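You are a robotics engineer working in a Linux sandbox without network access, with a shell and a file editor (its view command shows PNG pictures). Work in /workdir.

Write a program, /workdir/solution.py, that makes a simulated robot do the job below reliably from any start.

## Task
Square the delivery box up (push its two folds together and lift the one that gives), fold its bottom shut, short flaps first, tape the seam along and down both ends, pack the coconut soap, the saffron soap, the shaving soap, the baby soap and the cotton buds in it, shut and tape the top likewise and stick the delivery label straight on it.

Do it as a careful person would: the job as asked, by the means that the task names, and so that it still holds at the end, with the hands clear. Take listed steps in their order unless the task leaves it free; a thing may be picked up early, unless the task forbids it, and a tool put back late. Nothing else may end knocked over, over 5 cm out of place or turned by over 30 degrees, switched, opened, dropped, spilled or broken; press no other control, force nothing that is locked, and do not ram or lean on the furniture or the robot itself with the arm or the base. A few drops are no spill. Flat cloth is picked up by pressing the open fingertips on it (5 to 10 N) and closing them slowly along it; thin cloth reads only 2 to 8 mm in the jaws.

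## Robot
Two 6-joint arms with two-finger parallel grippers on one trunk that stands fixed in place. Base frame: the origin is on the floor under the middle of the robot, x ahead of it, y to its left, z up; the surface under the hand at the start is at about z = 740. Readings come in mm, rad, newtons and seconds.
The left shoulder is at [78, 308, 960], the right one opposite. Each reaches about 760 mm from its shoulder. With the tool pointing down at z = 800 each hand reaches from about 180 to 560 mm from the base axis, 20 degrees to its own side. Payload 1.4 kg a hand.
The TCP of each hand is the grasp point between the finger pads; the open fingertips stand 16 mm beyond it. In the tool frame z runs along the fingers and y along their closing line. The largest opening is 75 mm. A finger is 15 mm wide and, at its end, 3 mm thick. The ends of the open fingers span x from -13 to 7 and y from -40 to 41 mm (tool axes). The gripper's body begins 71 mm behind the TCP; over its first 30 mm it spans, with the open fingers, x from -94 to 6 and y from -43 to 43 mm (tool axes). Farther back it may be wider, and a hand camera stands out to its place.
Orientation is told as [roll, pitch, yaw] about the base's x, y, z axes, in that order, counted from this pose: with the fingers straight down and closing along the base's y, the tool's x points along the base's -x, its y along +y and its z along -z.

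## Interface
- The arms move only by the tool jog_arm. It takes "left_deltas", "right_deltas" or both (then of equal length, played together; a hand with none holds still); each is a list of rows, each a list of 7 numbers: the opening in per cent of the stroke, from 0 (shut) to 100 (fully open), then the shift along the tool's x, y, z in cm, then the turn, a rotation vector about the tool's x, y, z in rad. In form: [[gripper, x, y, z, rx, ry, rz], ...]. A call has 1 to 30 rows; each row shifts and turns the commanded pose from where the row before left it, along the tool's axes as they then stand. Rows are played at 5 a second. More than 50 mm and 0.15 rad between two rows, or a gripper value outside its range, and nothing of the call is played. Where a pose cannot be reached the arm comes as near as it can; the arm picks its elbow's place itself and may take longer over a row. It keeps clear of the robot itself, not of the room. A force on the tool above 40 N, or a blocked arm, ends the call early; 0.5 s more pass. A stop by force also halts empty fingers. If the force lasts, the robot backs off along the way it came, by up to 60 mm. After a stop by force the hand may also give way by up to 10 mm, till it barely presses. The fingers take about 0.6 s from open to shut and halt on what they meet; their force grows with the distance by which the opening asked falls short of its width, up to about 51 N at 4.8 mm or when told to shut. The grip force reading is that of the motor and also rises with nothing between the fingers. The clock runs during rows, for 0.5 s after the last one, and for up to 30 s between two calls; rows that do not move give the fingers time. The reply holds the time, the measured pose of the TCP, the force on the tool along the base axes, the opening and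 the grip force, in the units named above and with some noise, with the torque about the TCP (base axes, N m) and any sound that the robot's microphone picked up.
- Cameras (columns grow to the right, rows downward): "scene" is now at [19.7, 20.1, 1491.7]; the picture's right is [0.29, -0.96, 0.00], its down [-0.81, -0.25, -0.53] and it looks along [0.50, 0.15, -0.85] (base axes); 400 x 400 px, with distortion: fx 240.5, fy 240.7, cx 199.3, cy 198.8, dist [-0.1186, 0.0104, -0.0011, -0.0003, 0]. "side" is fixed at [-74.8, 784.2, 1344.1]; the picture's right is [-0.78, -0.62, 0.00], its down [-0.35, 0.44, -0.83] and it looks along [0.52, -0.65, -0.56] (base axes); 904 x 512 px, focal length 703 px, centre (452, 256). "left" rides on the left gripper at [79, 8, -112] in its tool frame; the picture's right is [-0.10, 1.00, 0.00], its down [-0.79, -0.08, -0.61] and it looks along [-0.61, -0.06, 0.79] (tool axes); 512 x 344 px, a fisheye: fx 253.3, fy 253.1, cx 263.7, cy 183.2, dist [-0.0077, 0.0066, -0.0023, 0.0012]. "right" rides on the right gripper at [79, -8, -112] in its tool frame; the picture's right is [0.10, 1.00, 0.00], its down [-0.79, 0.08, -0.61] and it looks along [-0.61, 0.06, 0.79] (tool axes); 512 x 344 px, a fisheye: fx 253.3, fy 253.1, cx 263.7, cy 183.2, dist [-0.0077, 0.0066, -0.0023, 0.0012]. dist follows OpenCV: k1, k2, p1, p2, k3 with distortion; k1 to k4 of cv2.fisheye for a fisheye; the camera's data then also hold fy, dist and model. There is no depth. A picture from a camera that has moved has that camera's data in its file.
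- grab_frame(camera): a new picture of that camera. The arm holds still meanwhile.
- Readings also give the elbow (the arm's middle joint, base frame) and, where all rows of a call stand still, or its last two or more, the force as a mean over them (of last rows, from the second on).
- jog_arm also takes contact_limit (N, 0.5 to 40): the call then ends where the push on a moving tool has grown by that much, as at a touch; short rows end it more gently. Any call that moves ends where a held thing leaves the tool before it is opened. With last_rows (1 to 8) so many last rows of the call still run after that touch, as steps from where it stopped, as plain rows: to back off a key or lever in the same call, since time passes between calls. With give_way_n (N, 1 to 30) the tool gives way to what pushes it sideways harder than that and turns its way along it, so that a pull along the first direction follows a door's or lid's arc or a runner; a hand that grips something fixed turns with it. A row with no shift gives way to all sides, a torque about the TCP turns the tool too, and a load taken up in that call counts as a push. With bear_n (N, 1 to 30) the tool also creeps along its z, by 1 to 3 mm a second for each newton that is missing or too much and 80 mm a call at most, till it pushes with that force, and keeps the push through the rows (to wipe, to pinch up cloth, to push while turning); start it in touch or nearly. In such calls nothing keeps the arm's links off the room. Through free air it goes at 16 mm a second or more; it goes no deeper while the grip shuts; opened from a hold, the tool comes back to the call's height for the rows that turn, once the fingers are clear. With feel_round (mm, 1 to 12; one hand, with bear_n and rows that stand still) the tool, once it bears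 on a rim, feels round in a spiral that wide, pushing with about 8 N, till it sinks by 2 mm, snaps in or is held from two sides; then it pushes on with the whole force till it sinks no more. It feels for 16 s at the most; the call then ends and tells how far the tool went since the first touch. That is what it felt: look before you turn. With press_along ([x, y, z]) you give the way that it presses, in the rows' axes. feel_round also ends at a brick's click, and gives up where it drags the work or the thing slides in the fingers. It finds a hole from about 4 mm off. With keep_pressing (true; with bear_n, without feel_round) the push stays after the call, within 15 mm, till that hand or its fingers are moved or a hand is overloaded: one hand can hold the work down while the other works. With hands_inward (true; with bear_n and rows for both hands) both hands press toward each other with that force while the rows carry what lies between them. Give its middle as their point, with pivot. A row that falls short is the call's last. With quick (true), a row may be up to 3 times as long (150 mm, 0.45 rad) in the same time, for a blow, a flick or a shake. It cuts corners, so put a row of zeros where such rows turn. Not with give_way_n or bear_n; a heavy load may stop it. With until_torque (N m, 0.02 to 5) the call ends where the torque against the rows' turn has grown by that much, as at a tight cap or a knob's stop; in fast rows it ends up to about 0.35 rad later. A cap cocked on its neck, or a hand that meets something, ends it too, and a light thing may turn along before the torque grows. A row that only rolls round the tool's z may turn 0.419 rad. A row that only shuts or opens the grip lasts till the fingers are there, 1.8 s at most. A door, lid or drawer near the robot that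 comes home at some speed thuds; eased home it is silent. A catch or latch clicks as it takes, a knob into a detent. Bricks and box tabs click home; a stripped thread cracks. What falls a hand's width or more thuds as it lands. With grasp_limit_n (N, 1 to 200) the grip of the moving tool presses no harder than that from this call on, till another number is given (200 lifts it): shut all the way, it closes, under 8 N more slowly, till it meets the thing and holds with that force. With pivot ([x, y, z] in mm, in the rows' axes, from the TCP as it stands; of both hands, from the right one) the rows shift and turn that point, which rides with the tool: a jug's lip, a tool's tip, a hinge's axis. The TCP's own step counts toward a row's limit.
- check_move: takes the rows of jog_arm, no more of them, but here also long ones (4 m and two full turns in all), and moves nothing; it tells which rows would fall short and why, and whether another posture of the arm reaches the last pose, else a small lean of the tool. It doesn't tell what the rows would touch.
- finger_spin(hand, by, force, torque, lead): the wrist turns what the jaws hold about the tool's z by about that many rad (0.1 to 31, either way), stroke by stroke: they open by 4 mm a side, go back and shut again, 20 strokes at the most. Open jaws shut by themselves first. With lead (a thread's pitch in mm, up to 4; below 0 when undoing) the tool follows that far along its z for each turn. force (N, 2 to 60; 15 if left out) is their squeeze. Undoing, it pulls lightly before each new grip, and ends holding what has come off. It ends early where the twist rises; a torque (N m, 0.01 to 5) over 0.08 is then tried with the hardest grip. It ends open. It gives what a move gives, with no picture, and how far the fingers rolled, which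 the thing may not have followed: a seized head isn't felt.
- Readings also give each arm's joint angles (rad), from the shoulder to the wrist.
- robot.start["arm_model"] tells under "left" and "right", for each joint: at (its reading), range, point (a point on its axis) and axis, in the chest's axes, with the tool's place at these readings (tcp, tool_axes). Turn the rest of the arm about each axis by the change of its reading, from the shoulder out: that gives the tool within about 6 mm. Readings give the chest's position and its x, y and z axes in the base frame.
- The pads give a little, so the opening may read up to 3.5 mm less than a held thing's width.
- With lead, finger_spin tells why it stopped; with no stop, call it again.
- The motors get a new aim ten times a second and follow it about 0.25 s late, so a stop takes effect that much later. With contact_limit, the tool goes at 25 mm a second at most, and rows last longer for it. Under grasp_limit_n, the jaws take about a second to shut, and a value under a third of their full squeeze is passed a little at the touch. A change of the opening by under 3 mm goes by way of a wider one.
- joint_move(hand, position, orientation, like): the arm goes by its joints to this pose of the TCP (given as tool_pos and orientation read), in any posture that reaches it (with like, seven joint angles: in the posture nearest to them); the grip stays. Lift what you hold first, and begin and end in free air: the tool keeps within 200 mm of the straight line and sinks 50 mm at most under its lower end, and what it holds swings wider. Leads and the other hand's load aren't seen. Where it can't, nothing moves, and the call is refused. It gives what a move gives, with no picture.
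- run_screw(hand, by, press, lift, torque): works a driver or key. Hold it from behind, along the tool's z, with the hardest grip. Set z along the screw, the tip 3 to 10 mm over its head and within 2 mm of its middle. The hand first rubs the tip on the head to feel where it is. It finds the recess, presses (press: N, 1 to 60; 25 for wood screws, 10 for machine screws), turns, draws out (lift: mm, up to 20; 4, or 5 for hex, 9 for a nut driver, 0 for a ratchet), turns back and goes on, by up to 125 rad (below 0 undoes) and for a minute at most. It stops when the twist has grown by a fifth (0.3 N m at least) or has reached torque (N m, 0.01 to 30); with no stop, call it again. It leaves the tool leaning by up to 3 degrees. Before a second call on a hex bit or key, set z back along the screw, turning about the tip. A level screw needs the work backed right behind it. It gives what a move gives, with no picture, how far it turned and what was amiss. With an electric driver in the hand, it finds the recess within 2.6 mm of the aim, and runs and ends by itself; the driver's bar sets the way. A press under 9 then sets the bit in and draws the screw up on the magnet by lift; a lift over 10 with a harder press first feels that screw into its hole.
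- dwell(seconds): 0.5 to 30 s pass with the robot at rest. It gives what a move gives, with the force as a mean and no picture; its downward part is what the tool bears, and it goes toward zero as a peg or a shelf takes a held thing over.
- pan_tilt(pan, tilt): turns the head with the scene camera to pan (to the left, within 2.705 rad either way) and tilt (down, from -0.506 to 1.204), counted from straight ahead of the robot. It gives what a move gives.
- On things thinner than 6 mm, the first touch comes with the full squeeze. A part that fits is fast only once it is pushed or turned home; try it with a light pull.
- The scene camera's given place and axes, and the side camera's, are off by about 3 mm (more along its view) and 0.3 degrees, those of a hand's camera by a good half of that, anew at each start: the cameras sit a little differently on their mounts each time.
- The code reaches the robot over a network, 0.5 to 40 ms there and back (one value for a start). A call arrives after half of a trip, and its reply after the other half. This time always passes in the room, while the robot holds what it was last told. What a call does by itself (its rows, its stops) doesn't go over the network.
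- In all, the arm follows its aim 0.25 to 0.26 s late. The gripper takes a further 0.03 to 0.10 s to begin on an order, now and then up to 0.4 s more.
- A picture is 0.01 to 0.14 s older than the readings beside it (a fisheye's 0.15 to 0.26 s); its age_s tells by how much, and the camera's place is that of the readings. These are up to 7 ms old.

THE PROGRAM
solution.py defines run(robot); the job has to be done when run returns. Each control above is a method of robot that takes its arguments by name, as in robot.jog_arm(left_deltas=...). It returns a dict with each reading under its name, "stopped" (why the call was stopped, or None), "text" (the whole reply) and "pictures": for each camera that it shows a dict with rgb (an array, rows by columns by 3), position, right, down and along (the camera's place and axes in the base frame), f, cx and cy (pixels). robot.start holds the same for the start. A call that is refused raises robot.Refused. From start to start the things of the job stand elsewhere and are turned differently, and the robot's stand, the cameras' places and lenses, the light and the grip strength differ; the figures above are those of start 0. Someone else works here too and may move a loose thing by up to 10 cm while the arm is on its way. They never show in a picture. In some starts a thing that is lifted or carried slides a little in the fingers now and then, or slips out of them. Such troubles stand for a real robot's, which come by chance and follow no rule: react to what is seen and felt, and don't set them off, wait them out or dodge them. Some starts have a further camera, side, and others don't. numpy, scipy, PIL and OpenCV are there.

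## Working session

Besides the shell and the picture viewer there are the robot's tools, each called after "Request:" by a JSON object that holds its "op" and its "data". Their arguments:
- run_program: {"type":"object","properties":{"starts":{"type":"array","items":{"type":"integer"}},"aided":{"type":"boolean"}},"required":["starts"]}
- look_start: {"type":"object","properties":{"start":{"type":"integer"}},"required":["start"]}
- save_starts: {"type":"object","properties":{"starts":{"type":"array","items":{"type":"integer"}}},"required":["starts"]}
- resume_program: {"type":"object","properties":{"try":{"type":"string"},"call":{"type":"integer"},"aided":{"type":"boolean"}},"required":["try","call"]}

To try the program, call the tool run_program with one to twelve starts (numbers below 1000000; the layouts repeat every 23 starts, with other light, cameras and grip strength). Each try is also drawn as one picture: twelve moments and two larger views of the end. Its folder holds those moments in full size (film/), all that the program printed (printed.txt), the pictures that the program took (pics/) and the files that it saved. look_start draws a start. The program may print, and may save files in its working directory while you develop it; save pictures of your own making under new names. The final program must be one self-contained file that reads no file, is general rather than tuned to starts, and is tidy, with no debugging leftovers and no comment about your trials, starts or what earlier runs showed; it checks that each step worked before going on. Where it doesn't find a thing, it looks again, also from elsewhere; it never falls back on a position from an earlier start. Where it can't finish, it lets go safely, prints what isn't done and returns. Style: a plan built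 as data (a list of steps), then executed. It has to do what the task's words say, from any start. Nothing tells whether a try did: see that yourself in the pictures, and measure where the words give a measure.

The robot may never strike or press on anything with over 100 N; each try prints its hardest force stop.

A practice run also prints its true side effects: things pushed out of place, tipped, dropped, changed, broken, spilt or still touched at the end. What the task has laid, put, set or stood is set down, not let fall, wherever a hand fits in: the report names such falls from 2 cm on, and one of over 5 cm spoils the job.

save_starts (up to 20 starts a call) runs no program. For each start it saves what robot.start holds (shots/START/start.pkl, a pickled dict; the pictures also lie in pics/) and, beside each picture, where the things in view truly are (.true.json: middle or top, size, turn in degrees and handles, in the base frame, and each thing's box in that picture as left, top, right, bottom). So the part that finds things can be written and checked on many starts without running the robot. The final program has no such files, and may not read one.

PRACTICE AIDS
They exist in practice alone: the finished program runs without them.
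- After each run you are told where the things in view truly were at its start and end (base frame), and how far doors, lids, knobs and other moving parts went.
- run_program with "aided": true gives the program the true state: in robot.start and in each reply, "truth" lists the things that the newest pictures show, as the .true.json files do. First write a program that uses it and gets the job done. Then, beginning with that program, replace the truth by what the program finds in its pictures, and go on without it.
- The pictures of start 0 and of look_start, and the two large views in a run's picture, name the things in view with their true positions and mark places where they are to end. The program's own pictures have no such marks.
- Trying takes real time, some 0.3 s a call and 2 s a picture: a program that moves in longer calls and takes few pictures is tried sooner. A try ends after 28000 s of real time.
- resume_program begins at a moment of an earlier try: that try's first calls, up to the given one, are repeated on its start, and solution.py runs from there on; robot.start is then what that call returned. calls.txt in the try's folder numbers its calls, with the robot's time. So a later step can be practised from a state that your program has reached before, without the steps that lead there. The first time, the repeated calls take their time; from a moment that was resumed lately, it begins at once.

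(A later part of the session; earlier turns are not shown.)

```bash
cd /workdir; cat src/g_job.py src/l_plan.py
```

```text
from f_things import *

# ----------------------------------------------------------------------------------------------
# Keeping track of the scene
# ----------------------------------------------------------------------------------------------

PARKED = {hand: pose((230, 520 * s, 1030), aimed(0.9 * s, 0.5)) for hand, s in SIDE.items()}
HEAD_TURNS = ((0.25, 1.05), (0.0, 0.95), (0.55, 0.95), (-0.35, 0.95))
CORNERS = np.array([(a, b, c) for a in (-1, 1) for b in (-1, 1) for c in (-1, 1)], float)
SURE = 0.55


def corners(blocks):
    return np.vstack([apply(T, CORNERS * half) for T, half in blocks])


class Box:
    """The delivery box: its middle's pose, the angle in its folds, and how far each flap is folded."""

    def __init__(self, T, corner, flaps=None):
        self.corner, self.flaps = corner, flaps or dict.fromkeys(FLAPS, 0.0)
        self.parts = carton(T, corner, self.flaps)
        lift = Z * (TABLE - corners(self.parts.values())[:, 2].min())
        self.pose = shifted(T, lift)
        self.parts = {name: (shifted(middle, lift), half) for name, (middle, half) in self.parts.items()}
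        self.blocks = list(self.parts.values())
        self.upper_end = round(T[2, 2])

    def changed(self, motion=HERE, corner=None, flaps=()):
        return Box(motion @ self.pose, self.corner if corner is None else corner, {**self.flaps, **dict(flaps)})

    def frame(self, toward=0.0):
        """A level frame at the middle, its x along the seam (of a lying box, along its axis) and near that heading."""
        yaw = heading(self.pose[:3, 0 if self.upper_end else 2])
        return pose(self.pose[:3, 3], rot(Z, toward + wrap(yaw - toward, math.pi)))

    def flap_at(self, hinge):
        frames = wall_frames(self.corner)
        return max(WALLS, key=lambda wall: (self.pose @ frames[wall])[:3, 1] @ hinge[:3, 0]), self.upper_end


def viewpoint(hand, target, azimuth, elevation, distance, roll):
    """The tool pose whose camera shows the target above the fingers."""
    away = level(azimuth * DEG) * math.cos(elevation * DEG) + Z * math.sin(elevation * DEG)
    camera = pose(target + away * distance, tool_axes(-away, -Z) @ rot(Z, roll * DEG) @ rot(X, -16 * DEG))
    return camera @ inv(CAMERA_MOUNT[hand])


class Job(Rig):
    """The robot with what it knows of the scene."""

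    def __init__(self, robot):
        super().__init__(robot)
        self.kinds, self.places, self.bench_colours = dict(KINDS), {}, {}
        self.box = None
        self.stations, self.packed, self.held = {}, {}, {}
        self.spare_map = self.gun_home = None
        self.gun_used, self.steepest_lean = False, 32
        self.rips = self.failures = 0

    def call(self, control, **arguments):
        reply = super().call(control, **arguments)
        for line in reply["text"].splitlines():
            if line.startswith("heard"):
                self.rips = self.rips * ("snap" not in line) + line.split("snap")[-1].count("rip")
        return reply

    def spare(self, points):
        """How far the points lie outside the part of the bench that the work needs."""
        return on_floor(self.spare_map, points)

    def above(self, hand, T, distance, way=None):
        """A pose so far back along the fingers, or the given way, or as near to that as the arm reaches."""
        way = -T[:3, 2] if way is None else way
        inward = unit((arm_base(hand) - T[:3, 3]) * (1, 1, 0))
        poses = [shifted(T, distance * (way + pull * inward)) for pull in (0, 0.15, -0.15, 0.3, -0.3, 0.5)]
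        return max(poses, key=lambda T: min(0.04, self.arms[hand].posture_for(T)[1]))

    def eased(self, hand, T):
        """The pose, with the fingers swung away from the shoulder as far as the wrist needs it."""
        across = unit(np.cross(T[:3, 3] - arm_base(hand), Z))
        poses = [turn_about(T[:3, 3], across, swing * DEG) @ T for swing in range(0, 31, 3)]
        return max(poses, key=lambda T: min(0.1, self.arms[hand].posture_for(T)[1]))

    def look(self, *cameras):
        if set(cameras) & set(SIDE):
            self.wait(0.8)
        views = []
        for camera in cameras:
            picture = self.call("grab_frame", camera=camera)["pictures"][camera]
            views.append(Sight(picture, self, camera, self.bench_colours.get(camera)))
            self.bench_colours.setdefault(camera, views[-1].bench)
        return views

    def put(self, name, T):
        self.places[name], self.things[name] = T, placed(T, self.kinds[name].solid)

    def put_box(self, box):
        self.box, self.things["box"] = box, box.blocks
        for name, T in self.packed.items():
            self.things[name] = placed(box.pose @ T, self.kinds[name].solid)

    def beside(self, hand):
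        other = self.other(hand)
        return other.body(other.posture())

    def make_way(self, hand, poses):
        """Parks the other arm if it stands near where the hand is going."""
        arm = self.arms[hand]
        (centres, radii), (others, sizes) = arm.body(np.array([arm.posture_for(T)[0] for T in poses])), self.beside(hand)
        if (cdist(centres.reshape(-1, 3), others[0]) - np.tile(radii, len(poses))[:, None] - sizes).min() < 40:
            self.travel(**{self.other(hand).hand: PARKED[self.other(hand).hand]})

    def view_of(self, hand, target, azimuths, elevations, distances):
        """A comfortable pose from which the hand's camera has a free view of the target."""
        blocks, beside = self.blocks(), self.beside(hand)

        def score(values, floor):
            T = viewpoint(hand, target, *values)
            return min(30, self.ease(hand, [T], blocks, STROKE, beside, floor)) - abs(values[3]) / 30

        low, high = np.transpose([azimuths, elevations, distances, (-110, 110)])
        ease, values = best_choice(score, low, high, [(low + high) / 2], tries=250, enough=28)
        if ease < 5:
            raise Trouble(f"the {hand} camera has no place to look from")
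        return viewpoint(hand, target, *values)

    def stand_back(self, *hands):
        """Draws the hands back to either side of the box, their cameras toward it."""
        target = self.box.pose[:3, 3] + Z * 10
        self.travel(**{hand: self.view_of(hand, target, sorted(SIDE[hand] * vec(65, 135)), (32, 56), (370, 450))
                       for hand in hands})

    def watch_box(self, *hands):
        self.stand_back(*hands or SIDE)
        return self.look("scene", *hands or SIDE)

    def see_box(self, views=None, loose=(), rigid=False):
        """Brings the box's pose, its corner and the loose flaps up to date; returns how far it was off."""
        views, box, screens = views or self.watch_box(), self.box, self.blocks(["box"])

        def shaped(values):
            motion = pose((*values[:2], 0)) @ turn_about(box.pose[:3, 3], Z, values[2])
            return box.changed(motion, max(FLAT, values[3]), zip(loose, values[4:]))

        def shape(values):
            return shaped(values).blocks

        def fitted(values):
            values, share = settle(views, shape, values, spread, "card", screens, (9, 5, 3, 2))
            for index, flap in [*enumerate(loose, 4)] * 2:
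                others = [part for name, part in shaped(values).parts.items() if name != flap]
                trials = [np.r_[values[:index], fold * DEG, values[index + 1:]] for fold in range(-9, 90, 3)]
                values = max(trials, key=lambda trial: rim_share(views, shaped(trial).parts[flap], others)
                             - 0.12 * math.tanh(3 * abs(trial[index] - expected[index])))
            if loose:
                values, share = settle(views, shape, values, spread, "card", screens, (5, 2))
            return (share + contrast(views, shape(values), "card", screens)[0]) / 2, values

        expected = np.r_[0, 0, 0, box.corner, [box.flaps[flap] for flap in loose]]
        spread = np.r_[15, 15, 0.2, 1e-4 if rigid else 0.2, np.full(len(loose), 0.01)]
        score, values = fitted(expected)
        for within, yaws, skews in ((36, 12, 12), (132, 48, 36)):
            if score < 0.7:
                seeds = [np.r_[0, 0, yaw * DEG, box.corner + skew * DEG, expected[4:]] for yaw in range(-yaws, yaws + 1, 12)
                         for skew in ([0] if rigid else range(-skews, 13, 12))]
                found = fitted(search(views, shape, seeds, "card", screens, within, 12)[1])
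                score, values = max((score, values), found, key=merit)
        self.note("box", score, values)
        if score < SURE:
            raise Trouble("the box does not look as it should")
        self.put_box(shaped(values))
        return np.linalg.norm(values[:3] * (1, 1, 100))

    def note(self, *words):
        pass

    def free_bench(self, name):
        """Where on the bench a thing may be: beside the other known things, and not far from the box."""
        others = self.blocks([name, "table"])
        return ((self.ground.inside(FLOOR) > 0) & (block_distance(others, FLOOR + 25 * Z) > 0)
                & (np.abs(FLOOR[..., 1] - self.box.pose[1, 3]) < 560))

    def locate(self, name, views, kinds=None):
        """Finds a thing in the views; where they leave doubt, looks again from elsewhere."""
        screens, where = self.blocks([name]), self.free_bench(name)
        middle = self.box.pose[:3, 3] * (1, 1, 0) + Z * (TABLE + 25)
        spots = [middle + (x, y, 0) for y in (250, -230, 0) for x in (120, -80)]
        for attempt in range(2 * len(spots) + 1):
            results = [(*kind.find(views, screens, where), kind) for kind in kinds or [self.kinds[name]]]
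            T, score, kind = max(results, key=lambda result: result[1])
            self.note(name, score, T)
            if score > SURE + 0.05 and len(nearest_views(views, apply(T, kind.patch), screens)) > 1:
                self.kinds[name] = kind
                return self.put(name, T)
            target = apply(T, kind.patch) if attempt % 2 == 0 and score > 0.3 else spots[attempt // 2 % len(spots)]
            hand = "left" if target[1] > 0 else "right"
            bearing = heading(arm_base(hand) - target) / DEG
            try:
                self.travel(**{hand: self.view_of(hand, target, (bearing - 100, bearing + 100), (50, 88), (260, 400))})
                views = views + self.look(hand)
            except Trouble:
                continue
        raise Trouble(f"the {name} is nowhere to be seen")


def varied_views(job, hand, target, count):
    """Poses that show the target, as unlike in posture as can be."""
    arm, blocks, beside, pool = job.arms[hand], job.blocks(), job.beside(hand), []
    for _ in range(8000):
        T = viewpoint(hand, target, *job.random.uniform((0, 40, 290, -180), (360, 88, 420, 180)))
        if len(pool) < 25 * count and job.ease(hand, [T], blocks, STROKE, beside, 15) > 15 and T[2, 3] > TABLE + 130:
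            pool.append(arm.posture_for(T)[0])
    if len(pool) < count:
        raise Trouble(f"the {hand} camera has no place to look from")
    pool = np.array(pool)
    chosen = [pool[np.abs(pool - pool.mean(0)).sum(1).argmin()]]
    while len(chosen) < count:
        chosen.append(pool[cdist(pool, chosen).min(1).argmax()])
    return [arm.pose_for(posture) for posture in sorted(chosen, key=lambda posture: posture[5])]


def find_flat_box(job):
    for pan, tilt in HEAD_TURNS:
        job.call("pan_tilt", pan=pan, tilt=tilt)
        views = job.look("scene")
        T, score = KINDS["box"].find(views, count=3)
        if score > SURE:
            job.put_box(Box(T @ LYING, FLAT))
            return views
    raise Trouble("the flat box is nowhere to be seen")


def map_bench(job, views):
    job.ground = Ground(views)
    job.things["room"] = job.ground.beyond
    if "board" not in job.things:
        T, score = KINDS["board"].find(views[:1], job.box.blocks, job.free_bench("board"), 2)
        if score > SURE:
            job.put("board", T)
    known = job.blocks(["table", "trunk", "room"])
    job.ground.map_clutter(views, known)
    job.ground.map_litter(views, known)


def survey(job):
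    """Finds the box, learns each arm's errors from views of it, and finds the other things."""
    job.travel(**PARKED)
    views = find_flat_box(job)
    map_bench(job, views)
    for hand, arm in job.arms.items():
        own = []
        for T in varied_views(job, hand, job.box.pose[:3, 3], 8):
            job.travel(**{hand: T})
            own += job.look(hand)
        job.travel(**{hand: PARKED[hand]})
        if job.see_box(job.look("scene"), rigid=True) > 4:
            raise Trouble("the box moved while it was looked at")
        share = calibrate(arm, own, job.box.blocks)
        arm.aim = Aim(arm.tool())
        job.note(hand, share, arm.zeros / DEG)
        if share < SURE:
            raise Trouble(f"the {hand} camera's views do not agree")
        views += own
    map_bench(job, views)
    for spot in ((-90, 310, 0), (130, 290, 0)):
        job.travel(left=job.view_of("left", job.box.pose[:3, 3] + spot, (90, 270), (62, 88), (270, 360)))
        views += job.look("left")
    job.travel(left=PARKED["left"])
    map_bench(job, views)
    for name in ("feeder", "gun", *GOODS):
        job.locate(name, views)
    job.gun_home = job.places["gun"]
    map_bench(job, views)
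from k_label import *

# ----------------------------------------------------------------------------------------------
# Choosing where on the bench each part of the job is done
# ----------------------------------------------------------------------------------------------

ON_FLAPS, ON_BOTTOM = Z * (HALF_HEIGHT["front"] + FLAP), Z * LID


def squaring_needs(job, F, _):
    pitch = squaring_pitch(job, F)
    stages = [at_folds(F, pitch, 0, 0, 0, 0, 8), at_folds(F, pitch, *OPENING[0]), at_folds(F, pitch, *OPENING[-1])]
    return [(hand, aims, SKID_GAPS[hand], None) for hand, aims in both(stages).items()]


def laying_needs(job, F, _):
    T = shifted(F, Z * (WIDTH / 2 + 10))
    stages = [at_walls(USUAL_HOLD, T, END + out) for out in (0, 20)]
    return [(hand, aims, STROKE, None) for hand, aims in both(stages).items()]


def standing_needs(job, F, height):
    stages = [at_walls(USUAL_HOLD, shifted(F, ON_FLAPS) @ pose(R=rot(Z, -SQUARE) @ rot(Y, SQUARE)), END + 20)]
    needs = [(hand, aims, STROKE, None) for hand, aims in both(stages).items()]
    return needs + folding_needs(shifted(F, height), SHORT, (-22, 117))


def folding_needs(F, sides, folds):
    return [(hand, [on_flap(H, fold) for fold in folds], 50, None) for hand, H in facing_hinges(F, sides).items()]


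def taping_needs(job, F, height):
    F = shifted(F, height)
    spots = ((FAR, WALL_LOW, 0, 9), (FAR, LID + 20, 0, 10), (NEAR, 105, 0, 30), (NEAR, WALL_LOW, 0, 25))
    needs = [("right", [rolling(F, GUN_GRASP, *spot) for spot in spots], 24, carried_balls(job, "gun", GUN_GRASP)),
             ("left", [holding_flaps(F, vec(-55, -10, 30), 0, FLAP_PRESS)], 30, None)]
    needs += [(hand, [under_hinge(H, 22)], 50, None) for hand, H in facing_hinges(F, LONG).items()]
    return needs + folding_needs(F, LONG, (-22, 90))


def packing_needs(job, F, _):
    poses = [np.matmul(*in_slot(shifted(F, BOX_FLOOR * Z), size_of(job, name), slot)) for name, slot in SLOTS.items()]
    return [("left", [Aim(shifted(T, rise * Z)) for T in poses for rise in (0, 85)], 40, None)]


# For each station: what the hands need there, half the floor that the box takes (along x and y), how much of that
# may overhang the bench, and the best and the farthest allowed x, y and yaw.
STATIONS = {
    "taping": (taping_needs, (135, 80), 40, (440, 110, 0), (90, 110, 12)),
    "folding": (standing_needs, (125, 125), 55, (400, 80, 90), (110, 130, 10)),
    "packing": (packing_needs, (125, 125), 65, (400, 110, 70), (110, 140, 30)),
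    "laying": (laying_needs, (125, 110), 45, (400, 100, 0), (130, 150, 15)),
    "squaring": (squaring_needs, (122, 171), 35, (400, 100, 0), (170, 170, 25)),
}
ROUND = ("squaring", "laying", "folding", "taping", "packing", "folding")


def floor_taken(F, half, height=250):
    return [block(F, (-half[0], -half[1], 20), (half[0], half[1], height))]


def choose_station(job, name):
    needs, half, overhang, best, span = STATIONS[name]
    solids = job.blocks(["box", "table", *GOODS])
    goods = [lattice(job.things[good], 30) for good in GOODS if good in job.places]
    now, right = job.box.frame(), job.arms["right"]
    lean = gun_lean(job, job.gun_home, GUN_GRASP, ["box", "gun", *GOODS], 60)[1]
    at_gun = right.body(right.posture_for(leaning(job.gun_home, GUN_GRASP, lean, lean))[0], 48)

    def score(values, floor):
        F = flat_pose(values[0], values[1], values[2] * DEG)
        taken = floor_taken(F, half, 150)
        points = lattice(taken, 45)
        cost = np.abs(values - best) @ (0.02, 0.02, 0.1) + sum(block_distance(taken, good).min() < 15 for good in goods)
        cost += 0.05 * max(0, 350 - job.clutter(F[None, :3, 3])[0])
        if name == "squaring":
            cost += 0.03 * np.linalg.norm((F - now)[:2, 3]) + 5 * apart(F, now)[1]
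        worst = min(16, block_distance(solids, points).min(), job.clutter(points).min(), job.ground.inside(points).min() + overhang + 16)
        if name == "taping":
            worst = min(worst, (block_distance(floor_taken(F, (END, WIDTH / 2), 215), at_gun[0]) - at_gun[1]).min() - 10)
        for height in (ON_BOTTOM, ON_FLAPS):
            for hand, aims, gap, carried in needs(job, F, height) if worst - cost > floor else ():
                if worst - cost > floor:
                    job.arms[hand].carry(balls=carried)
                    worst = min(worst, job.ease(hand, aims, solids, gap, None, floor + cost, FIXED["table"]))
                    job.arms[hand].carry()
        return worst - cost

    seeds = [best, (*now[:2, 3], heading(now[:3, 0]) / DEG)]
    ease, values = best_choice(score, vec(*best) - span, vec(*best) + span, seeds, 250, 15.5)
    job.note("station", name, ease, values)
    job.stations[name] = flat_pose(values[0], values[1], values[2] * DEG)


def plan_stations(job):
    """Chooses the stations, and maps how far each spot of the bench lies from all that they need till the box is packed."""
    low = np.zeros(FLOOR.shape[:2], np.uint8)
    for name, (needs, half, *_) in STATIONS.items():
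        choose_station(job, name)
        for hand, aims, gap, carried in needs(job, job.stations[name], ON_FLAPS):
            arm = job.arms[hand]
            arm.carry(balls=carried)
            centres, radii = arm.body(np.array([arm.posture_for(aim.pose)[0] for aim in aims]), gap)
            for centre, radius in zip(centres.reshape(-1, 3), np.tile(radii, len(aims))):
                if centre[2] - radius < TABLE + 62:
                    cell = ((centre - FLOOR[0, 0]) / CELL).round().astype(int)
                    cv2.circle(low, (int(cell[1]), int(cell[0])), round(radius / CELL), 1, -1)
            arm.carry()
        low |= block_distance(floor_taken(job.stations[name], half), FLOOR + 30 * Z) < 0
    for first, second in zip(ROUND, ROUND[1:]):
        for centre in np.linspace(job.stations[first][:3, 3], job.stations[second][:3, 3], 5):
            low |= np.linalg.norm(FLOOR - centre, axis=-1) < 130
    job.spare_map = CELL * ndimage.distance_transform_edt(low == 0) - 10


def make_room(job):
    """Moves the packets that stand where the box or the hands will be."""
    for name in sorted(GOODS, key=lambda name: -job.places.get(name, HERE)[1, 3]):
        if name not in job.places or job.spare(lattice(job.things[name])).min() < -6 * job.failures:
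            move_packet(job, name)


# ----------------------------------------------------------------------------------------------
# The steps
# ----------------------------------------------------------------------------------------------

def square_box(job):
    for _ in range(3):
        job.see_box()
        if job.box.corner > 72 * DEG:
            return
        if job.box.corner < 10 * DEG:
            slide_flat_box(job, job.stations["squaring"])
        square_up(job, job.stations["laying"])
    raise Trouble("the box does not stay open")


def turn_up(job, end, station):
    """Rolls the box over till that end is up."""
    while job.box.upper_end != end:
        tip_forward(job, job.stations[station])
        job.see_box(rigid=end == TOP)


def fold_short_flaps(job):
    F = bring_box(job, job.stations["folding"])
    fold_flaps(job, facing_hinges(F, SHORT), *((117, 7, 20, 75) if job.packed else (145, 7, 12, 86)))
    if see_flaps(job)[0].min() < 60:
        raise Trouble("a short flap does not stay down")


def tuck_short_flaps(job):
    """Over the goods the short flaps cannot be bent far enough to stay level, so a long flap is laid on them."""
    trap_short_flaps(job, bring_box(job, job.stations["folding"]))
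    if see_flaps(job)[1].max() < 22:
        raise Trouble("the long flap does not stay over the short ones")


def fold_long_flaps(job):
    front_toward = SIDE[label_approach(job)[0]] * Y if job.packed else None
    hinges = facing_hinges(bring_box(job, job.stations["taping"], front_toward), LONG)
    folds = {hand: job.box.flaps[job.box.flap_at(H)] / DEG for hand, H in hinges.items()}
    if abs(folds["left"] - folds["right"]) > 20:
        fold_flaps(job, hinges, 70, 14, 10, 38, backing=max(folds, key=folds.get))
        see_flaps(job)
    fold_flaps(job, facing_hinges(job.box.frame(), LONG), 90, 14, 20, 53)
    if see_flaps(job)[1].min() < 38:
        raise Trouble("a long flap does not stay down")


def stand_clear(job):
    job.travel(**PARKED)


def taping_steps(end):
    return [(f"tape the {end} seam down its far end", tape_far_end),
            (f"tape the {end} flaps shut", tape_flaps_shut),
            (f"tape the {end} seam all along", tape_seam),
            (f"tape the {end} seam down its near end", tape_near_end),
            ("lay the tape gun down", lay_gun_down)]


PLAN = [
    ("find the things", survey),
    ("choose where to work", plan_stations),
    ("make room", make_room),
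    ("square the box up", square_box),
    ("stand the box bottom up", turn_up, BOTTOM, "folding"),
    ("fold the bottom's short flaps", fold_short_flaps),
    ("fold the bottom's long flaps", fold_long_flaps),
    *taping_steps("bottom"),
    ("turn the box over", turn_up, TOP, "taping"),
    *[(f"pack the {name}", pack, name) for name in SLOTS],
    ("fold the top's short flaps", fold_short_flaps),
    ("tuck the top's short flaps under", tuck_short_flaps),
    ("fold the top's long flaps", fold_long_flaps),
    *taping_steps("top"),
    ("put the tape gun back", put_gun_back),
    ("stick the label on", stick_label),
    ("check the label", check_label),
    ("take the hands clear", stand_clear),
]


def let_go(job):
    """Takes the pushes off, opens the fingers that carry nothing, and draws the hands back."""
    for hand, arm in job.arms.items():
        if hand in job.held and job.held[hand][0] != "label" and arm.gap < 10:
            del job.held[hand]
            arm.carry()
    job.follow(**{hand: arm.tool() for hand, arm in job.arms.items()})
    for hand, arm in job.arms.items():
        if hand not in job.held and arm.opening < arm.gap - 0.8:
            job.grip(**{hand: min(STROKE, arm.gap + 14)})
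        if job.room(hand, arm.posture(), job.blocks()).min() < 12:
            job.follow(6, **{hand: job.above(hand, arm.aim.pose, 40, Z if hand in job.held else None)})


def recover(job):
    """After a step has gone wrong: frees the hands, puts a held packet down and looks at the box again."""
    let_go(job)
    for hand, (name, grasp) in list(job.held.items()):
        if name in GOODS:
            put_aside(job, hand, parking_spot(job, hand, name, grasp)[1])
    if job.stations:
        see_flaps(job) if job.box.upper_end else job.see_box()


def attempt(job, step, arguments, tries=4):
    for job.failures in range(tries):
        try:
            if job.failures:
                recover(job)
            return step(job, *arguments)
        except (Trouble, job.robot.Refused) as trouble:
            job.note("TROUBLE", trouble)
            if job.failures == tries - 1:
                raise


def run(robot):
    job = Job(robot)
    for index, (_, step, *arguments) in enumerate(PLAN):
        try:
            attempt(job, step, arguments)
        except (Trouble, robot.Refused) as trouble:
            print(f"Stopped because {trouble}. Not done: {'; '.join(words for words, *_ in PLAN[index:])}.")
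            for last in (recover, put_gun_back, stand_clear):
                with contextlib.suppress(Trouble, robot.Refused):
                    last(job)
            return
```

```bash
cd /workdir; cat solution.py; cat dev/go.sh; cat dev/drv.py; cat dev/sum.sh; cat dev/st.sh
```

```text
import sys; sys.path.insert(0,'/workdir/dev')
sys.modules.pop('drv',None)
from drv import *
def run(robot):
    job=drive(robot,ck=('086_start5',10),last=9); A=job.arms['right']
    F,g,_=ready_to_tape(job)
    gun_aims=[A.aim,rolling(F,g,NEAR,WALL_HIGH),rolling(F,g,NEAR,WALL_LOW)]
    steady=plan_helper(job,gun_aims,hooking,(15,-10,-30),(45,55,30),0,ROLLER_PRESS)
    job.travel(right=rolling(F,g,NEAR,LID+40,0,14),left=steady(25)); job.feel(12,right=rolling(F,g,NEAR,LID+20,0,12))
    for p,step in ((5.5,3),(5.5,6),(7,6),(7,3),(7,12)):
        job.follow(right=rolling(F,g,NEAR,38,0,25),left=steady(0)); job.arrive(right=rolling(F,g,NEAR,38,0,9),left=steady(0)); job.feel(right=rolling(F,g,NEAR,38,2),left=steady(0,2))
        st=[(38,p),(0,p),(0,p+.1),(0,1)]; job.rips=0
        try: job.follow(step,right=[rolling(F,g,NEAR,*s) for s in st],left=[steady(0,s[1]) for s in st]); r='ok'
        except Stopped as e: r=str(e)[:60]
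        say(p,step,r,job.rips,apply(inv(F),apply(A.tool(),A.aim.at)))
#!/bin/bash
# usage: go.sh 'drive args'
cat > /workdir/solution.py <<EOF
import sys; sys.path.insert(0,'/workdir/dev')
sys.modules.pop('drv',None)
from drv import *
def run(robot): drive(robot,$1)
EOF
"""development driver: logging, checkpoints, comparison with the truth"""
import sys,os,pickle,time,traceback,glob; sys.path.insert(0,'/workdir/src')
for m in [m for m in sys.modules if m[1:2]=='_' and m[0].isalpha()]: del sys.modules[m]
from l_plan import *
import l_plan
def fmt(w):
    if isinstance(w,np.ndarray):
        if w.shape==(4,4): return '<%.0f %.0f %.0f>'%(*w[:2,3],heading(w[:3,0])/DEG)
        return '['+' '.join(fmt(x) for x in w)+']'
    if isinstance(w,(list,tuple)): return '('+' '.join(fmt(x) for x in w)+')'
    if isinstance(w,dict): return fmt(list(w.values()))
    if isinstance(w,(float,np.floating)): return ('%.0f' if abs(w)>=10 else '%.1f' if abs(w)>=1 else '%.2f')%w
    return str(w)
def say(*w): print(*map(fmt,w),flush=True)
def log(*w): open('log.txt','a').write(('' if w[0]=='|' else '\n')+' '.join(map(fmt,w))+' ')
def slim(v):
    import copy; v=copy.copy(v); v.tints=None; return v
def fat(v):
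    l=np.log(cv2.GaussianBlur(v.rgb.astype(np.float32),(0,0),0.8)+10); r,g,b=l[...,0],l[...,1],l[...,2]
    v.tints=np.dstack([r-b,g-(r+b)/2,l.mean(2)])-v.bench.astype(np.float32); return v
class XJob(Job):
    n=0; t=0
    def call(s,control,**kw):
        r=Job.call(s,control,**kw); s.n+=1; s.t=r.get('t',s.t)
        if control!='grab_frame' and control!='dwell': s.truth={}
        for t in r.get('truth',[]) if control=='grab_frame' else []: s.truth[t['name']]=t
        odd=[l for l in r['text'].split('\n') if not l.startswith(('t:','left_','right_','chest','head','taken','stops so far','heard: rip')) and 'joints allow' not in l]
        if odd or r['stopped']: log('  !',s.n,control,str(r['stopped'] or odd)[:260],*[a.lag().round(2) for h,a in s.arms.items() if h+'_deltas' in kw])
        return r
    def look(s,*c):
        V=Job.look(s,*c)
        if s.keep: pickle.dump(([slim(v) for v in V],s.dump()),open(f'views{s.n}.pkl','wb'))
        return V
    def dump(s): return {k:v for k,v in s.__dict__.items() if k not in('robot','clutter','ground','spare_map','feel')}
    def note(s,*w):
        if w[0]=='|': return log(*w)
        if w[0]=='box': w=(w[0],w[1],np.r_[w[2][:2],w[2][2:]/DEG].round().astype(int))
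        if w[0]=='TROUBLE': w+=(' '.join(f'{f.name}:{f.lineno}' for f in traceback.extract_tb(w[1].__traceback__)[1:]),)
        log('  ',s.n,*w)
    def put_box(s,box):
        Job.put_box(s,box); T=s.truth; e=[]; fl=[]
        for k,(M,h) in box.parts.items():
            n='delivery box'+('' if k=='front' else f' {k} wall' if isinstance(k,str) else f' {k[0]} {"bottom" if k[1]>0 else "top"} flap')
            if n in T and 'centre' in T[n]:
                if isinstance(k,str): e.append(M[:3,3]-T[n]['centre'])
                elif k[1]==box.upper_end and abs(T[n].get('now',0))>2: fl.append('%s=%.0f'%(k[0][0],T[n]['now']))
        if e and 'off' not in s.__dict__: s.off=np.mean(e,0)*(1,1,0)
        if e or fl: log('|','err',*([max(e-s.off,key=np.linalg.norm).round().astype(int)] if e else []),*fl,*['c=%.0f'%T[n]['now'] for n in T if n.endswith(('right wall','left wall')) and 'now' in T[n]][:1])
    def put(s,name,P):
        Job.put(s,name,P); t=s.truth.get({'gun':'red tape gun','feeder':'delivery label'}.get(name,name))
        if t: log('|','err',(P[:2,3]-t['centre'][:2]-getattr(s,'off',Z)[:2]).round().astype(int),round(wrap(heading(P[:3,0])/DEG-t['yaw'],90)))
def drive(robot,ck=None,last=99,keep=False,hook=None,tries=1):
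    job=XJob(robot); job.truth={}; first=0
    if ck:
        first=ck[1]; d=pickle.load(open(sorted(glob.glob(f'/workdir/runs/{ck[0]}*'))[0]+f'/ck{first}.pkl','rb')); job.__dict__.update(d); job.things.update(FIXED)
        if 't' in robot.start:
            for a in job.arms.values(): a.read(robot.start)
    job.keep=keep; i=first-1
    if hook: hook(job)
    for i,(name,step,*args) in list(enumerate(PLAN))[first:last+1]:
        pickle.dump({k:v for k,v in job.__dict__.items() if k not in('robot','feel')},open(f'ck{i}.pkl','wb')); log(f'STEP {i} call {job.n} t {job.t:.0f}:',name); t=time.process_time()
        try:
            attempt(job,step,args,tries)
        except Exception as e:
            tb=traceback.extract_tb(e.__traceback__); m=f'FAILED step {i} call {job.n}: {e!r} '+' '.join(f'{f.name}:{f.lineno}' for f in tb[1:]); log(m); say(m if not isinstance(e,Trouble) else m[:24]); return job
        log('   cpu',time.process_time()-t)
    pickle.dump({k:v for k,v in job.__dict__.items() if k not in('robot','feel')},open(f'ck{i+1}.pkl','wb')); log(f'STEP {i+1} call {job.n} t {job.t:.0f}: end'); say('done',job.n,job.t)
    return job
def why(job,hand,poses,blocks,gap=None,beside=None,floor=0,touched=()):
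    a=job.arms[hand]; out=[]
    for T in poses:
        q,m=a.posture_for(T.pose if isinstance(T,Aim) else T); c,r=a.body(q,gap); c=c[0]
        jm=np.minimum(q-JOINT_LOW,JOINT_HIGH-q); o=[(100*m,'q%d'%(jm.argmin()+1) if jm.min()<=m+1e-2 else 'reach')]
        ids={id(b):n for n,B in job.things.items() for b in B}
        ds=[(block_distance([b],c)-r,ids.get(id(b),'?')) for b in blocks]+[(job.clutter(c)-r,'clutter')]
        if touched: ds.append((np.where(np.arange(len(r))<2*len(FINGER_BALLS),99,block_distance(touched,c)+10-r),'touched'))
        if beside is not None: ds.append(((cdist(c,beside[0].reshape(-1,3))-beside[1]).min(1)-10-r,'arm'))
        o+=[(d.min(),f'{n}/{d.argmin()}') for d,n in ds]; out.append('%.0f:%s'%min(o))
    return hand[0]+' '+' '.join(out)
def explain(job,mod):
    "after each best_choice in mod, tell what limits the best"
    def bc(score,*a,**k):
        r=best_choice(score,*a,**k); e=job.ease; o=[]
        job.ease=lambda *a,**k:(o.append(why(job,*a,**k)),e(*a,**k))[1]; score(r[1],-np.inf); del job.ease
        if r[0]<3: log('      why',r[0],r[1],' | '.join(o))
        return r
    mod.best_choice=bc
def spy(job):
    "after each feel with the gun, log the truth"
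    f=job.feel
    def feel(*a,**k):
        f(*a,**k)
        if 'right' not in k or 'right' not in job.held: return
        r=job.robot.grab_frame(camera='scene'); job.n+=1; T={t['name']:t for t in r['truth']}; g=T.get('red tape gun'); A=job.arms['right']; aim=A.aim
        ws=[T[n]['centre'] for n in ('delivery box','delivery box back wall') if n in T]; c=np.mean(ws,0)
        F=job.box.frame(); ro=apply(inv(F),apply(A.tool(),aim.at))
        al=unit(aim.push) if aim.push.any() else None
        log('     spy kin',ro.round(0),'foot',g and g['foot_top_z'][0]-c[2]+12.5,'gun',g and vec(*g['centre'])-c,g and g['tilt'],'box',c,T['delivery box']['yaw'],T['delivery box']['tilt'],'F',A.push(aim.at,al),'L',job.arms['left'].push())
    job.__dict__['feel']=feel
    XJob.__getstate__=lambda s:{k:v for k,v in s.__dict__.items() if k!='feel'}
def lags(job):
    "after each feel with the gun, log lags"
    f=job.feel
    def feel(*a,**k):
        try: f(*a,**k)
        finally:
            if 'right' in k and 'right' in job.held:
                A=job.arms['right']; aim=k['right']; F=job.box.frame()
                if isinstance(aim,Aim): log('     at',apply(inv(F),apply(A.tool(),aim.at)),'aim',apply(inv(F),apply(aim.pose,aim.at)),'p',np.linalg.norm(aim.push),'lag',A.lag(),apart(A.command,A.reading),'trim',A.aim.trim,'F',A.push(aim.at),'L',-job.arms['left'].shortfall())
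    job.__dict__['feel']=feel
#!/bin/bash
# sum.sh RUN : troubles of each start
for d in /workdir/runs/$1_start*; do echo "== $(basename $d)"; awk '/^STEP/{s=$2; last=$0} /TROUBLE|FAILED|  ! /{ if($0!~/heard: snap/) print "s" s $0} END{print last}' $d/log.txt | cut -c1-${2:-190} | head -${3:-12}; done
st () 
{ 
    awk -v a="STEP $2 " -v b="STEP $(($2+1)) " 'index($0,a)==1{p=1} index($0,b)==1{p=0} p' runs/086_start$1/log.txt | head -${3:-14} | cut -c1-${4:-330}
}
```

```bash
cd /workdir; cat src/i_goods.py
```

```text
from h_box import *

# ----------------------------------------------------------------------------------------------
# Picking things up and setting them down
# ----------------------------------------------------------------------------------------------

# Where each packet goes in the box (x, y, yaw, lean about its length), and how it is held (shift, tilt):
# the hand fits in only with its camera toward an end wall and tilted up.
SLOTS = {
    "coconut soap": (50, 31, 0, 7, 3, 2),
    "saffron soap": (50, -31, 0, -8, 4, 4),
    "shaving soap": (-45, -31, 180, 13, -5, 16),
    "baby soap": (52, 0, 0, 0, 8, 8),
    "cotton buds": (-50, 28, 180, -6, 4, 4),
}
BOX_FLOOR = 2 * CARD
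PACKET_GRIP, FARTHEST_SLIDE = 22, 20.0
PARTING = pose((61, 0, 29), aimed(math.pi, -7 * DEG)) @ pose(-TIP)
HOLD_DOUBT = vec(0.004, 0, 0.004, 0, 0.3, 0)


def size_of(job, name):
    return 2 * job.kinds[name].seen[0][1]


def carried_balls(job, name, grasp):
    """Balls in the tool frame that stand for a held thing; grasp is the tool's pose in the thing's frame."""
    solid = placed(inv(grasp), job.kinds[name].solid)
    points = np.unique(lattice([(T, np.maximum(half - 10, 0)) for T, half in solid], 32).round(), axis=0)
    return np.c_[points, np.full(len(points), min(13, 3 + min(half.min() for _, half in solid)))]


def hold(job, hand, name, grasp, weight, centre):
    slides = (0, FARTHEST_SLIDE) if name in GOODS else (0,)
    balls = np.vstack([carried_balls(job, name, shifted(grasp, slide * Z)) for slide in slides])
    job.arms[hand].carry(weight, apply(inv(grasp), centre), balls)
    job.held[hand] = name, grasp
    job.things.pop(name, None)
    job.places.pop(name, None)


def look_anew(job, name):
    """Finds a thing that is not where it was; a packet may have tipped over."""
    job.things.pop(name, None)
    job.places.pop(name, None)
    views, kinds = job.watch_box(), None
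    job.travel(**PARKED)
    if name in GOODS:
        colour, (length, width, height) = GOODS[name]
        kinds = [packet(colour, size) for size in ((length, width, height), (length, height, width), (height, width, length))]
    job.locate(name, job.look("scene") + views[1:], kinds)


def still_there(job, hand, name):
    """Looks at a thing from close by, corrects its place, and tells whether it has stayed near that."""
    expected = job.places.pop(name)
    seen, score = job.kinds[name].refine(job.look(hand), expected, job.blocks([name]), (12, 6, 3))
    job.note("close look", name, score, apart(seen, expected))
    if score > 0.38:
        job.put(name, seen)
    return name in job.places and max(vec(*apart(seen, expected)) / (8, 9 * DEG)) < 1


def reach_for(job, name, choose):
    """Brings the open fingers round a thing, watching it on the way; returns the hand and the rest of the choice."""
    for _ in range(5):
        if name not in job.places:
            look_anew(job, name)
        hand, approach, gap, *rest = choose()
        start = job.above(hand, job.places[name] @ approach, 85)
        job.make_way(hand, [start, job.places[name] @ approach])
        job.open_to(**{hand: STROKE})
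        job.travel(**{hand: start})
        for distance in (36, 0):
            if not still_there(job, hand, name):
                break
            job.open_to(**{hand: gap})
            job.arrive(**{hand: job.above(hand, job.places[name] @ approach, distance)})
        else:
            if still_there(job, hand, name):
                return hand, *rest
        job.follow(**{hand: start})
    raise Trouble(f"the {name} is not to be found twice in one place")


def set_down(job, hand, T, gap, rise=45):
    """Lowers the held thing to the pose T unless it meets something, lets go of it and draws the hand up."""
    arm, (name, grasp) = job.arms[hand], job.held[hand]
    job.arrive(**{hand: job.above(hand, T @ grasp, 60, Z)})
    for height in (36, 18, 5, 3):
        job.feel(8, GENTLE, **{hand: job.above(hand, T @ grasp, height, Z)})
        job.note("|", -arm.shortfall())
        if arm.gap < 10:
            raise Trouble(f"the {name} slipped out of the fingers")
        if arm.shortfall()[2] < -9:
            job.follow(**{hand: job.above(hand, T @ grasp, 60, Z)})
            raise Trouble(f"the {name} met something on its way down")
    arm.carry()
    job.follow(3, **{hand: Aim(T @ grasp, -Z, trim=arm.aim.trim)})
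    job.grip(**{hand: gap})
    del job.held[hand]
    job.put(name, flat_pose(*T[:2, 3], heading(T[:3, 0])))
    job.follow(**{hand: job.above(hand, arm.aim.pose, rise, Z)})


def packet_grasp(size, shift, tilt, depth=14.0):
    return pose((shift, 0, size[2] - depth), aimed(math.pi, -tilt * DEG)) @ pose(-TIP)


def packet_approach(size, grasp, about, lean):
    """The grasp from either end, and leaning about the packet's length; the packet comes round as the jaws shut."""
    return pose(R=rot(Z, math.pi * (about > 0))) @ turn_about(grasp[:3, 3] - 8 * Z, X, lean * DEG) @ grasp


def ease_of_picking(job, hand, name, T, floor=-np.inf):
    """How comfortably the hand comes down to the pose T and goes up again; the box is given a wider berth."""
    blocks = job.blocks([name, "box"]) + [(middle, half + 10 * abs(job.box.upper_end)) for middle, half in job.box.blocks]
    ease = job.ease(hand, [T, T @ pose((0, 0, -40))], blocks, min(STROKE, size_of(job, name)[1] + 16), floor=floor)
    if ease <= floor:
        return ease
    return min(ease, job.ease(hand, [job.above(hand, T, 85), job.above(hand, T, 65, Z)], blocks, STROKE) + 4)


def best_approach(job, hand, name, place, grasp):
    options = [(packet_approach(size_of(job, name), grasp, about, lean), abs(lean))
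               for lean in (0, -9, 9, -18, 18) for about in (0, 1)]
    best = -np.inf, None
    for approach, lean in options:
        ease = min(8, ease_of_picking(job, hand, name, place @ approach, best[0])) - lean / 6
        best = max(best, (ease, approach), key=merit)
        if ease == 8:
            break
    return best


def lift_packet(job, hand, name, grasp):
    size, arm = size_of(job, name), job.arms[hand]
    job.grip(PACKET_GRIP, **{hand: 0})
    if not -6 < arm.gap - size[1] < 14:
        del job.places[name]
        raise Trouble(f"the fingers missed the {name}")
    hold(job, hand, name, grasp, 0.8, Z * size[2] / 2)
    job.follow(**{hand: job.above(hand, arm.aim.pose, 65, Z)})


def move_packet(job, name):
    """Sets a packet down out of the way, where it is easy to take for packing."""
    def choose():
        size, options = size_of(job, name), []

        def grasps(values):
            grasp = packet_grasp(size, values[3], values[2], min(size[2] - 14, 20 + 0.25 * abs(values[1])))
            return packet_approach(size, grasp, *values[:2]), grasp

        def score(values, floor):
            ease = ease_of_picking(job, hand, name, job.places[name] @ grasps(values)[0], floor)
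            return min(10, 3 * ease) - np.abs(values[1:]) @ (0.1, 0.04, 0.1)

        for hand in SIDE:
            ease, values = best_choice(score, (-1, -42, -50, -12), (1, 42, 20, 12), [(-1, 0, 0, 0), (1, 0, 0, 0)], 300, 9.5)
            if ease > -4:
                worth, spot = parking_spot(job, hand, name, grasps(values)[1])
                options.append((ease + worth, hand, grasps(values)[0], min(STROKE, size[1] + 18 + abs(values[1]) / 2),
                                grasps(values)[1], spot))
                job.note("move", name, hand, ease, values, worth, spot)
        options = [option for option in options if option[-1] is not None]
        if not options:
            raise Trouble(f"the {name} cannot be moved to a free place")
        return max(options, key=merit)[1:]

    hand, grasp, spot = reach_for(job, name, choose)
    lift_packet(job, hand, name, grasp)
    put_aside(job, hand, spot)


def put_aside(job, hand, spot):
    name, grasp = job.held[hand]
    if spot is None:
        raise Trouble(f"the bench has no free place for the {name}")
    job.travel(**{hand: job.above(hand, spot @ grasp, 65, Z)})
    see_hanging(job, hand, job.look(hand))
    set_down(job, hand, spot, min(STROKE, size_of(job, name)[1] + 16))


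def parking_spot(job, hand, name, grasp):
    """The best free place for a packet, and its worth; till the packing begins, it should be out of the work's way."""
    def slack(points):
        return np.min([job.clutter(points) - 14, block_distance(blocks, points) - 20, job.ground.inside(points) - 15,
                       block_distance(blocks, points + 50 * Z) - 20, job.ground.litter(points) - 9, spare(points) + 18], axis=0)

    def spare(points):
        return job.spare(points) + 1000 * (job.box.upper_end == TOP)

    size, blocks = size_of(job, name), job.blocks([name, "table"])
    middles = job.random.uniform((180, -420, TABLE + 12), (680, 640, TABLE + 12), (80000, 3))
    middles = middles[slack(middles) > size[1] / 2 - 2]
    yaws = job.random.uniform(-math.pi, math.pi, len(middles))
    rims = lattice([(HERE, size * (0.5, 0.5, 0))], 25)[::2] @ turns(Z, yaws).transpose(0, 2, 1) + middles[:, None]
    slacks, best = slack(rims).min(1), (-np.inf, None)
    for index in np.flatnonzero(slacks > 0)[:1200]:
        spot, outside = flat_pose(*middles[index, :2], yaws[index]), spare(rims[index]).min() - 5
        worth = 1.3 * min(0, outside) - abs(min(slacks[index], outside) - 6) / 12
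        worth -= apart(spot, job.places.get(name, job.arms[hand].reading))[0] / 150
        worth -= max(0, np.linalg.norm((spot[:3, 3] - arm_base("left"))[:2]) - 500) / 25
        if worth + 8 > best[0]:
            ease = min(8, ease_of_picking(job, hand, name, spot @ grasp, 3))
            if ease > 3 and worth + ease > best[0]:
                for_box = packet_grasp(size, *SLOTS[name][4:])
                ease = min(ease, max(-20, best_approach(job, "left", name, spot, for_box)[0]))
                best = max(best, (worth + ease, spot), key=merit)
    return best


# ----------------------------------------------------------------------------------------------
# Packing
# ----------------------------------------------------------------------------------------------

def packing_frame(job):
    """A level frame on the middle of the box's floor."""
    F = job.box.frame(heading(job.stations["packing"][:3, 0]))
    return shifted(F, Z * (TABLE + BOX_FLOOR - F[2, 3]))


def in_slot(F, size, slot):
    """The packet's pose in the slot, and the grasp for it."""
    x, y, yaw, lean, shift, tilt = slot
    T = flat_pose(x, y, yaw * DEG, size[1] / 2 * abs(math.sin(lean * DEG))) @ pose(R=rot(X, lean * DEG))
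    return F @ T, packet_grasp(size, shift, tilt)


def way_out(job, T):
    """Poses that take the left hand from T straight up out of the box."""
    return [job.eased("left", shifted(T, rise * Z)) for rise in (60, 85, 125, 180)]


def ease_of_slot(job, name, slot, floor=-np.inf):
    F, size = packing_frame(job), size_of(job, name)
    T, grasp = in_slot(F, size, slot)
    blocks = job.box.blocks + [part for other in job.packed for part in job.things[other]]
    body = lattice(placed(shifted(T, 12 * Z), job.kinds[name].solid), 20)
    to_walls = vec(LENGTH, WIDTH) / 2 - np.abs(apply(inv(F), body)[:, :2])
    worst = min(block_distance(blocks, body).min(), to_walls.min())
    if worst <= floor:
        return worst
    poses = [shifted(T, rise * Z) @ grasp for rise in (0, 14, 60, 85)]
    return min(worst, 2 + job.ease("left", poses, blocks, size[1] + 4, floor=floor))


def note_packed(job, name):
    job.kinds[name] = packet(GOODS[name][0], size_of(job, name), BOX_FLOOR)
    job.packed[name] = inv(job.box.pose) @ job.places.pop(name)


def look_into_box(job):
    job.open_to(left=STROKE)
    job.travel(left=way_out(job, packing_frame(job) @ PARTING)[-1])
    see_packed(job, job.look("scene", *SIDE))


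def widen_gap(job, name):
    """Where two packets flank the slot closely, opens the jaws between them, which pushes them to the walls."""
    F = packing_frame(job)
    spots = {other: apply(inv(F), corners(job.things[other])) for other in job.packed}
    flanks = sorted((spot[:, 1].mean(), other) for other, spot in spots.items() if abs(spot[:, 0].mean() - SLOTS[name][0]) < 30)
    if len(flanks) != 2:
        return
    low, high = spots[flanks[0][1]][:, 1].max(), spots[flanks[1][1]][:, 1].min()
    job.note("gap", low, high)
    if not 8 < high - low < size_of(job, name)[1] + 24:
        return
    T = F @ pose(Y * (low + high) / 2) @ PARTING
    job.open_to(left=0)
    job.travel(left=way_out(job, T)[-1])
    job.follow(left=way_out(job, T)[::-1])
    job.arrive(left=shifted(T, 30 * Z))
    job.feel(most=GENTLE, left=shifted(T, 8 * Z))
    if job.arms["left"].shortfall()[2] > -8:
        T = F @ PARTING
        job.arrive(left=T)
        for gap in range(8, 57, 8):
            job.grip(left=gap)
        job.grip(left=20)
        for y, other in flanks:
            shift = math.copysign(35 + size_of(job, other)[1] / 2, y) - y
            job.packed[other] = inv(job.box.pose) @ shifted(job.box.pose @ job.packed[other], shift * F[:3, 1])
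    job.follow(15, left=way_out(job, T))
    look_into_box(job)


def pack(job, name):
    """Sets a packet into its slot, or as near to that as the packets before it allow."""
    def score(slot, floor):
        ease = ease_of_slot(job, name, slot, floor)
        return min(6, ease, 5 * ease) - np.abs(slot - SLOTS[name]).sum() / 12

    def choose():
        for least in (2 * (job.failures < 2), 0, 0):
            size = size_of(job, name)
            ease, slot = best_choice(score, (-75, -55, -30, -18, 16 - size[0] / 2, 0), (75, 55, 210, 18, size[0] / 2 - 16, 32),
                                     [SLOTS[name], *SLOTS.values()], 500, 5)
            picking, approach = best_approach(job, "left", name, job.places[name], packet_grasp(size, *slot[4:]))
            job.note("slot", ease, picking, slot)
            if ease_of_slot(job, name, slot) < -3:
                raise Trouble(f"the box has no room for the {name}")
            if picking > least:
                return "left", approach, min(STROKE, size[1] + 20), slot
            move_packet(job, name)
        raise Trouble(f"the {name} cannot be held so that it goes into the box")

    if name not in job.places and name not in job.packed:
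        look_anew(job, name)
    if name in job.places and (np.abs((inv(job.box.pose) @ job.places[name])[:2, 3]) < vec(LENGTH, WIDTH) / 2).all():
        note_packed(job, name)
    bring_box(job, job.stations["packing"])
    if job.failures:
        look_into_box(job)
    if name in job.packed:
        return
    widen_gap(job, name)
    slot = reach_for(job, name, choose)[1]
    size = size_of(job, name)
    T, grasp = in_slot(packing_frame(job), size, slot)
    lift_packet(job, "left", name, grasp)
    job.travel(left=way_out(job, T @ grasp)[-1])
    views = job.look("scene", *SIDE)
    job.see_box(views, rigid=True)
    T, grasp = in_slot(packing_frame(job), size, slot)[0], see_hanging(job, "left", views[1:])
    job.follow(left=way_out(job, T @ grasp)[::-1])
    set_down(job, "left", T, size[1] + 8, 22)
    note_packed(job, name)
    job.follow(15, left=way_out(job, T @ grasp))
    job.grip(left=STROKE)
    see_packed(job, job.look("scene", *SIDE))


def see_packed(job, views):
    """Finds how the packets now stand in the box."""
    job.see_box(views, rigid=True)
    for name, T in job.packed.items():
        seen, score = job.kinds[name].refine(views, job.box.pose @ T, job.blocks([name]), (9, 5, 3))
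        job.note("packed", name, score, apart(seen, job.box.pose @ T), inv(job.box.frame(1.2)) @ seen)
        if score > 0.4:
            job.packed[name] = inv(job.box.pose) @ seen
    job.put_box(job.box)


def see_hold(job, hand, views):
    """Finds how the held thing has slid and turned between the pads, and returns the grasp as it now is."""
    name, grasp = job.held[hand]
    kind, tool = job.kinds[name], job.arms[hand].tool()
    seats = [view.pose for view in views]

    def slid(values):
        return pose(values[:3], rot(values[3:6], 1)) @ inv(grasp)

    def shape(values):
        return placed(tool @ slid(values), kind.seen)

    def cameras(values):
        return [T if view.camera == hand else shifted(T, values[6:]) for view, T in zip(views, seats)]

    seeds = [vec(x, 0, z, 0, turn * DEG, 0) for turn in range(-21, 22, 7) for x in (-14, -7, 0, 7, 14)
             for z in (-7, 0, 7, 14, 21)]
    start = max(seeds, key=lambda seed: contrast(views, shape(seed), kind.colour)[0] - np.abs(seed) @ HOLD_DOUBT)
    values, share = settle(views, shape, np.r_[start, 0, 0, 0], vec(3, 0.5, 3, 0.02, 0.08, 0.02, 1, 1, 1), kind.colour,
                           (), (12, 6, 3), cameras)
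    job.note("hold", name, share, values[:3], values[3:6] / DEG, values[6:])
    if share > 0.4:
        job.held[hand] = name, inv(slid(values))
    return job.held[hand][1]


def see_hanging(job, hand, views):
    """Shifts the planned grasp so that the held packet's foot comes down where it should, however it has slid."""
    name, grasp = job.held[hand]
    hanging = corners(placed(grasp @ inv(see_hold(job, hand, views)), job.kinds[name].solid))
    job.held[hand] = name, shifted(grasp, -vec(*hanging.mean(0)[:2], hanging[:, 2].min()))
    return job.held[hand][1]
```

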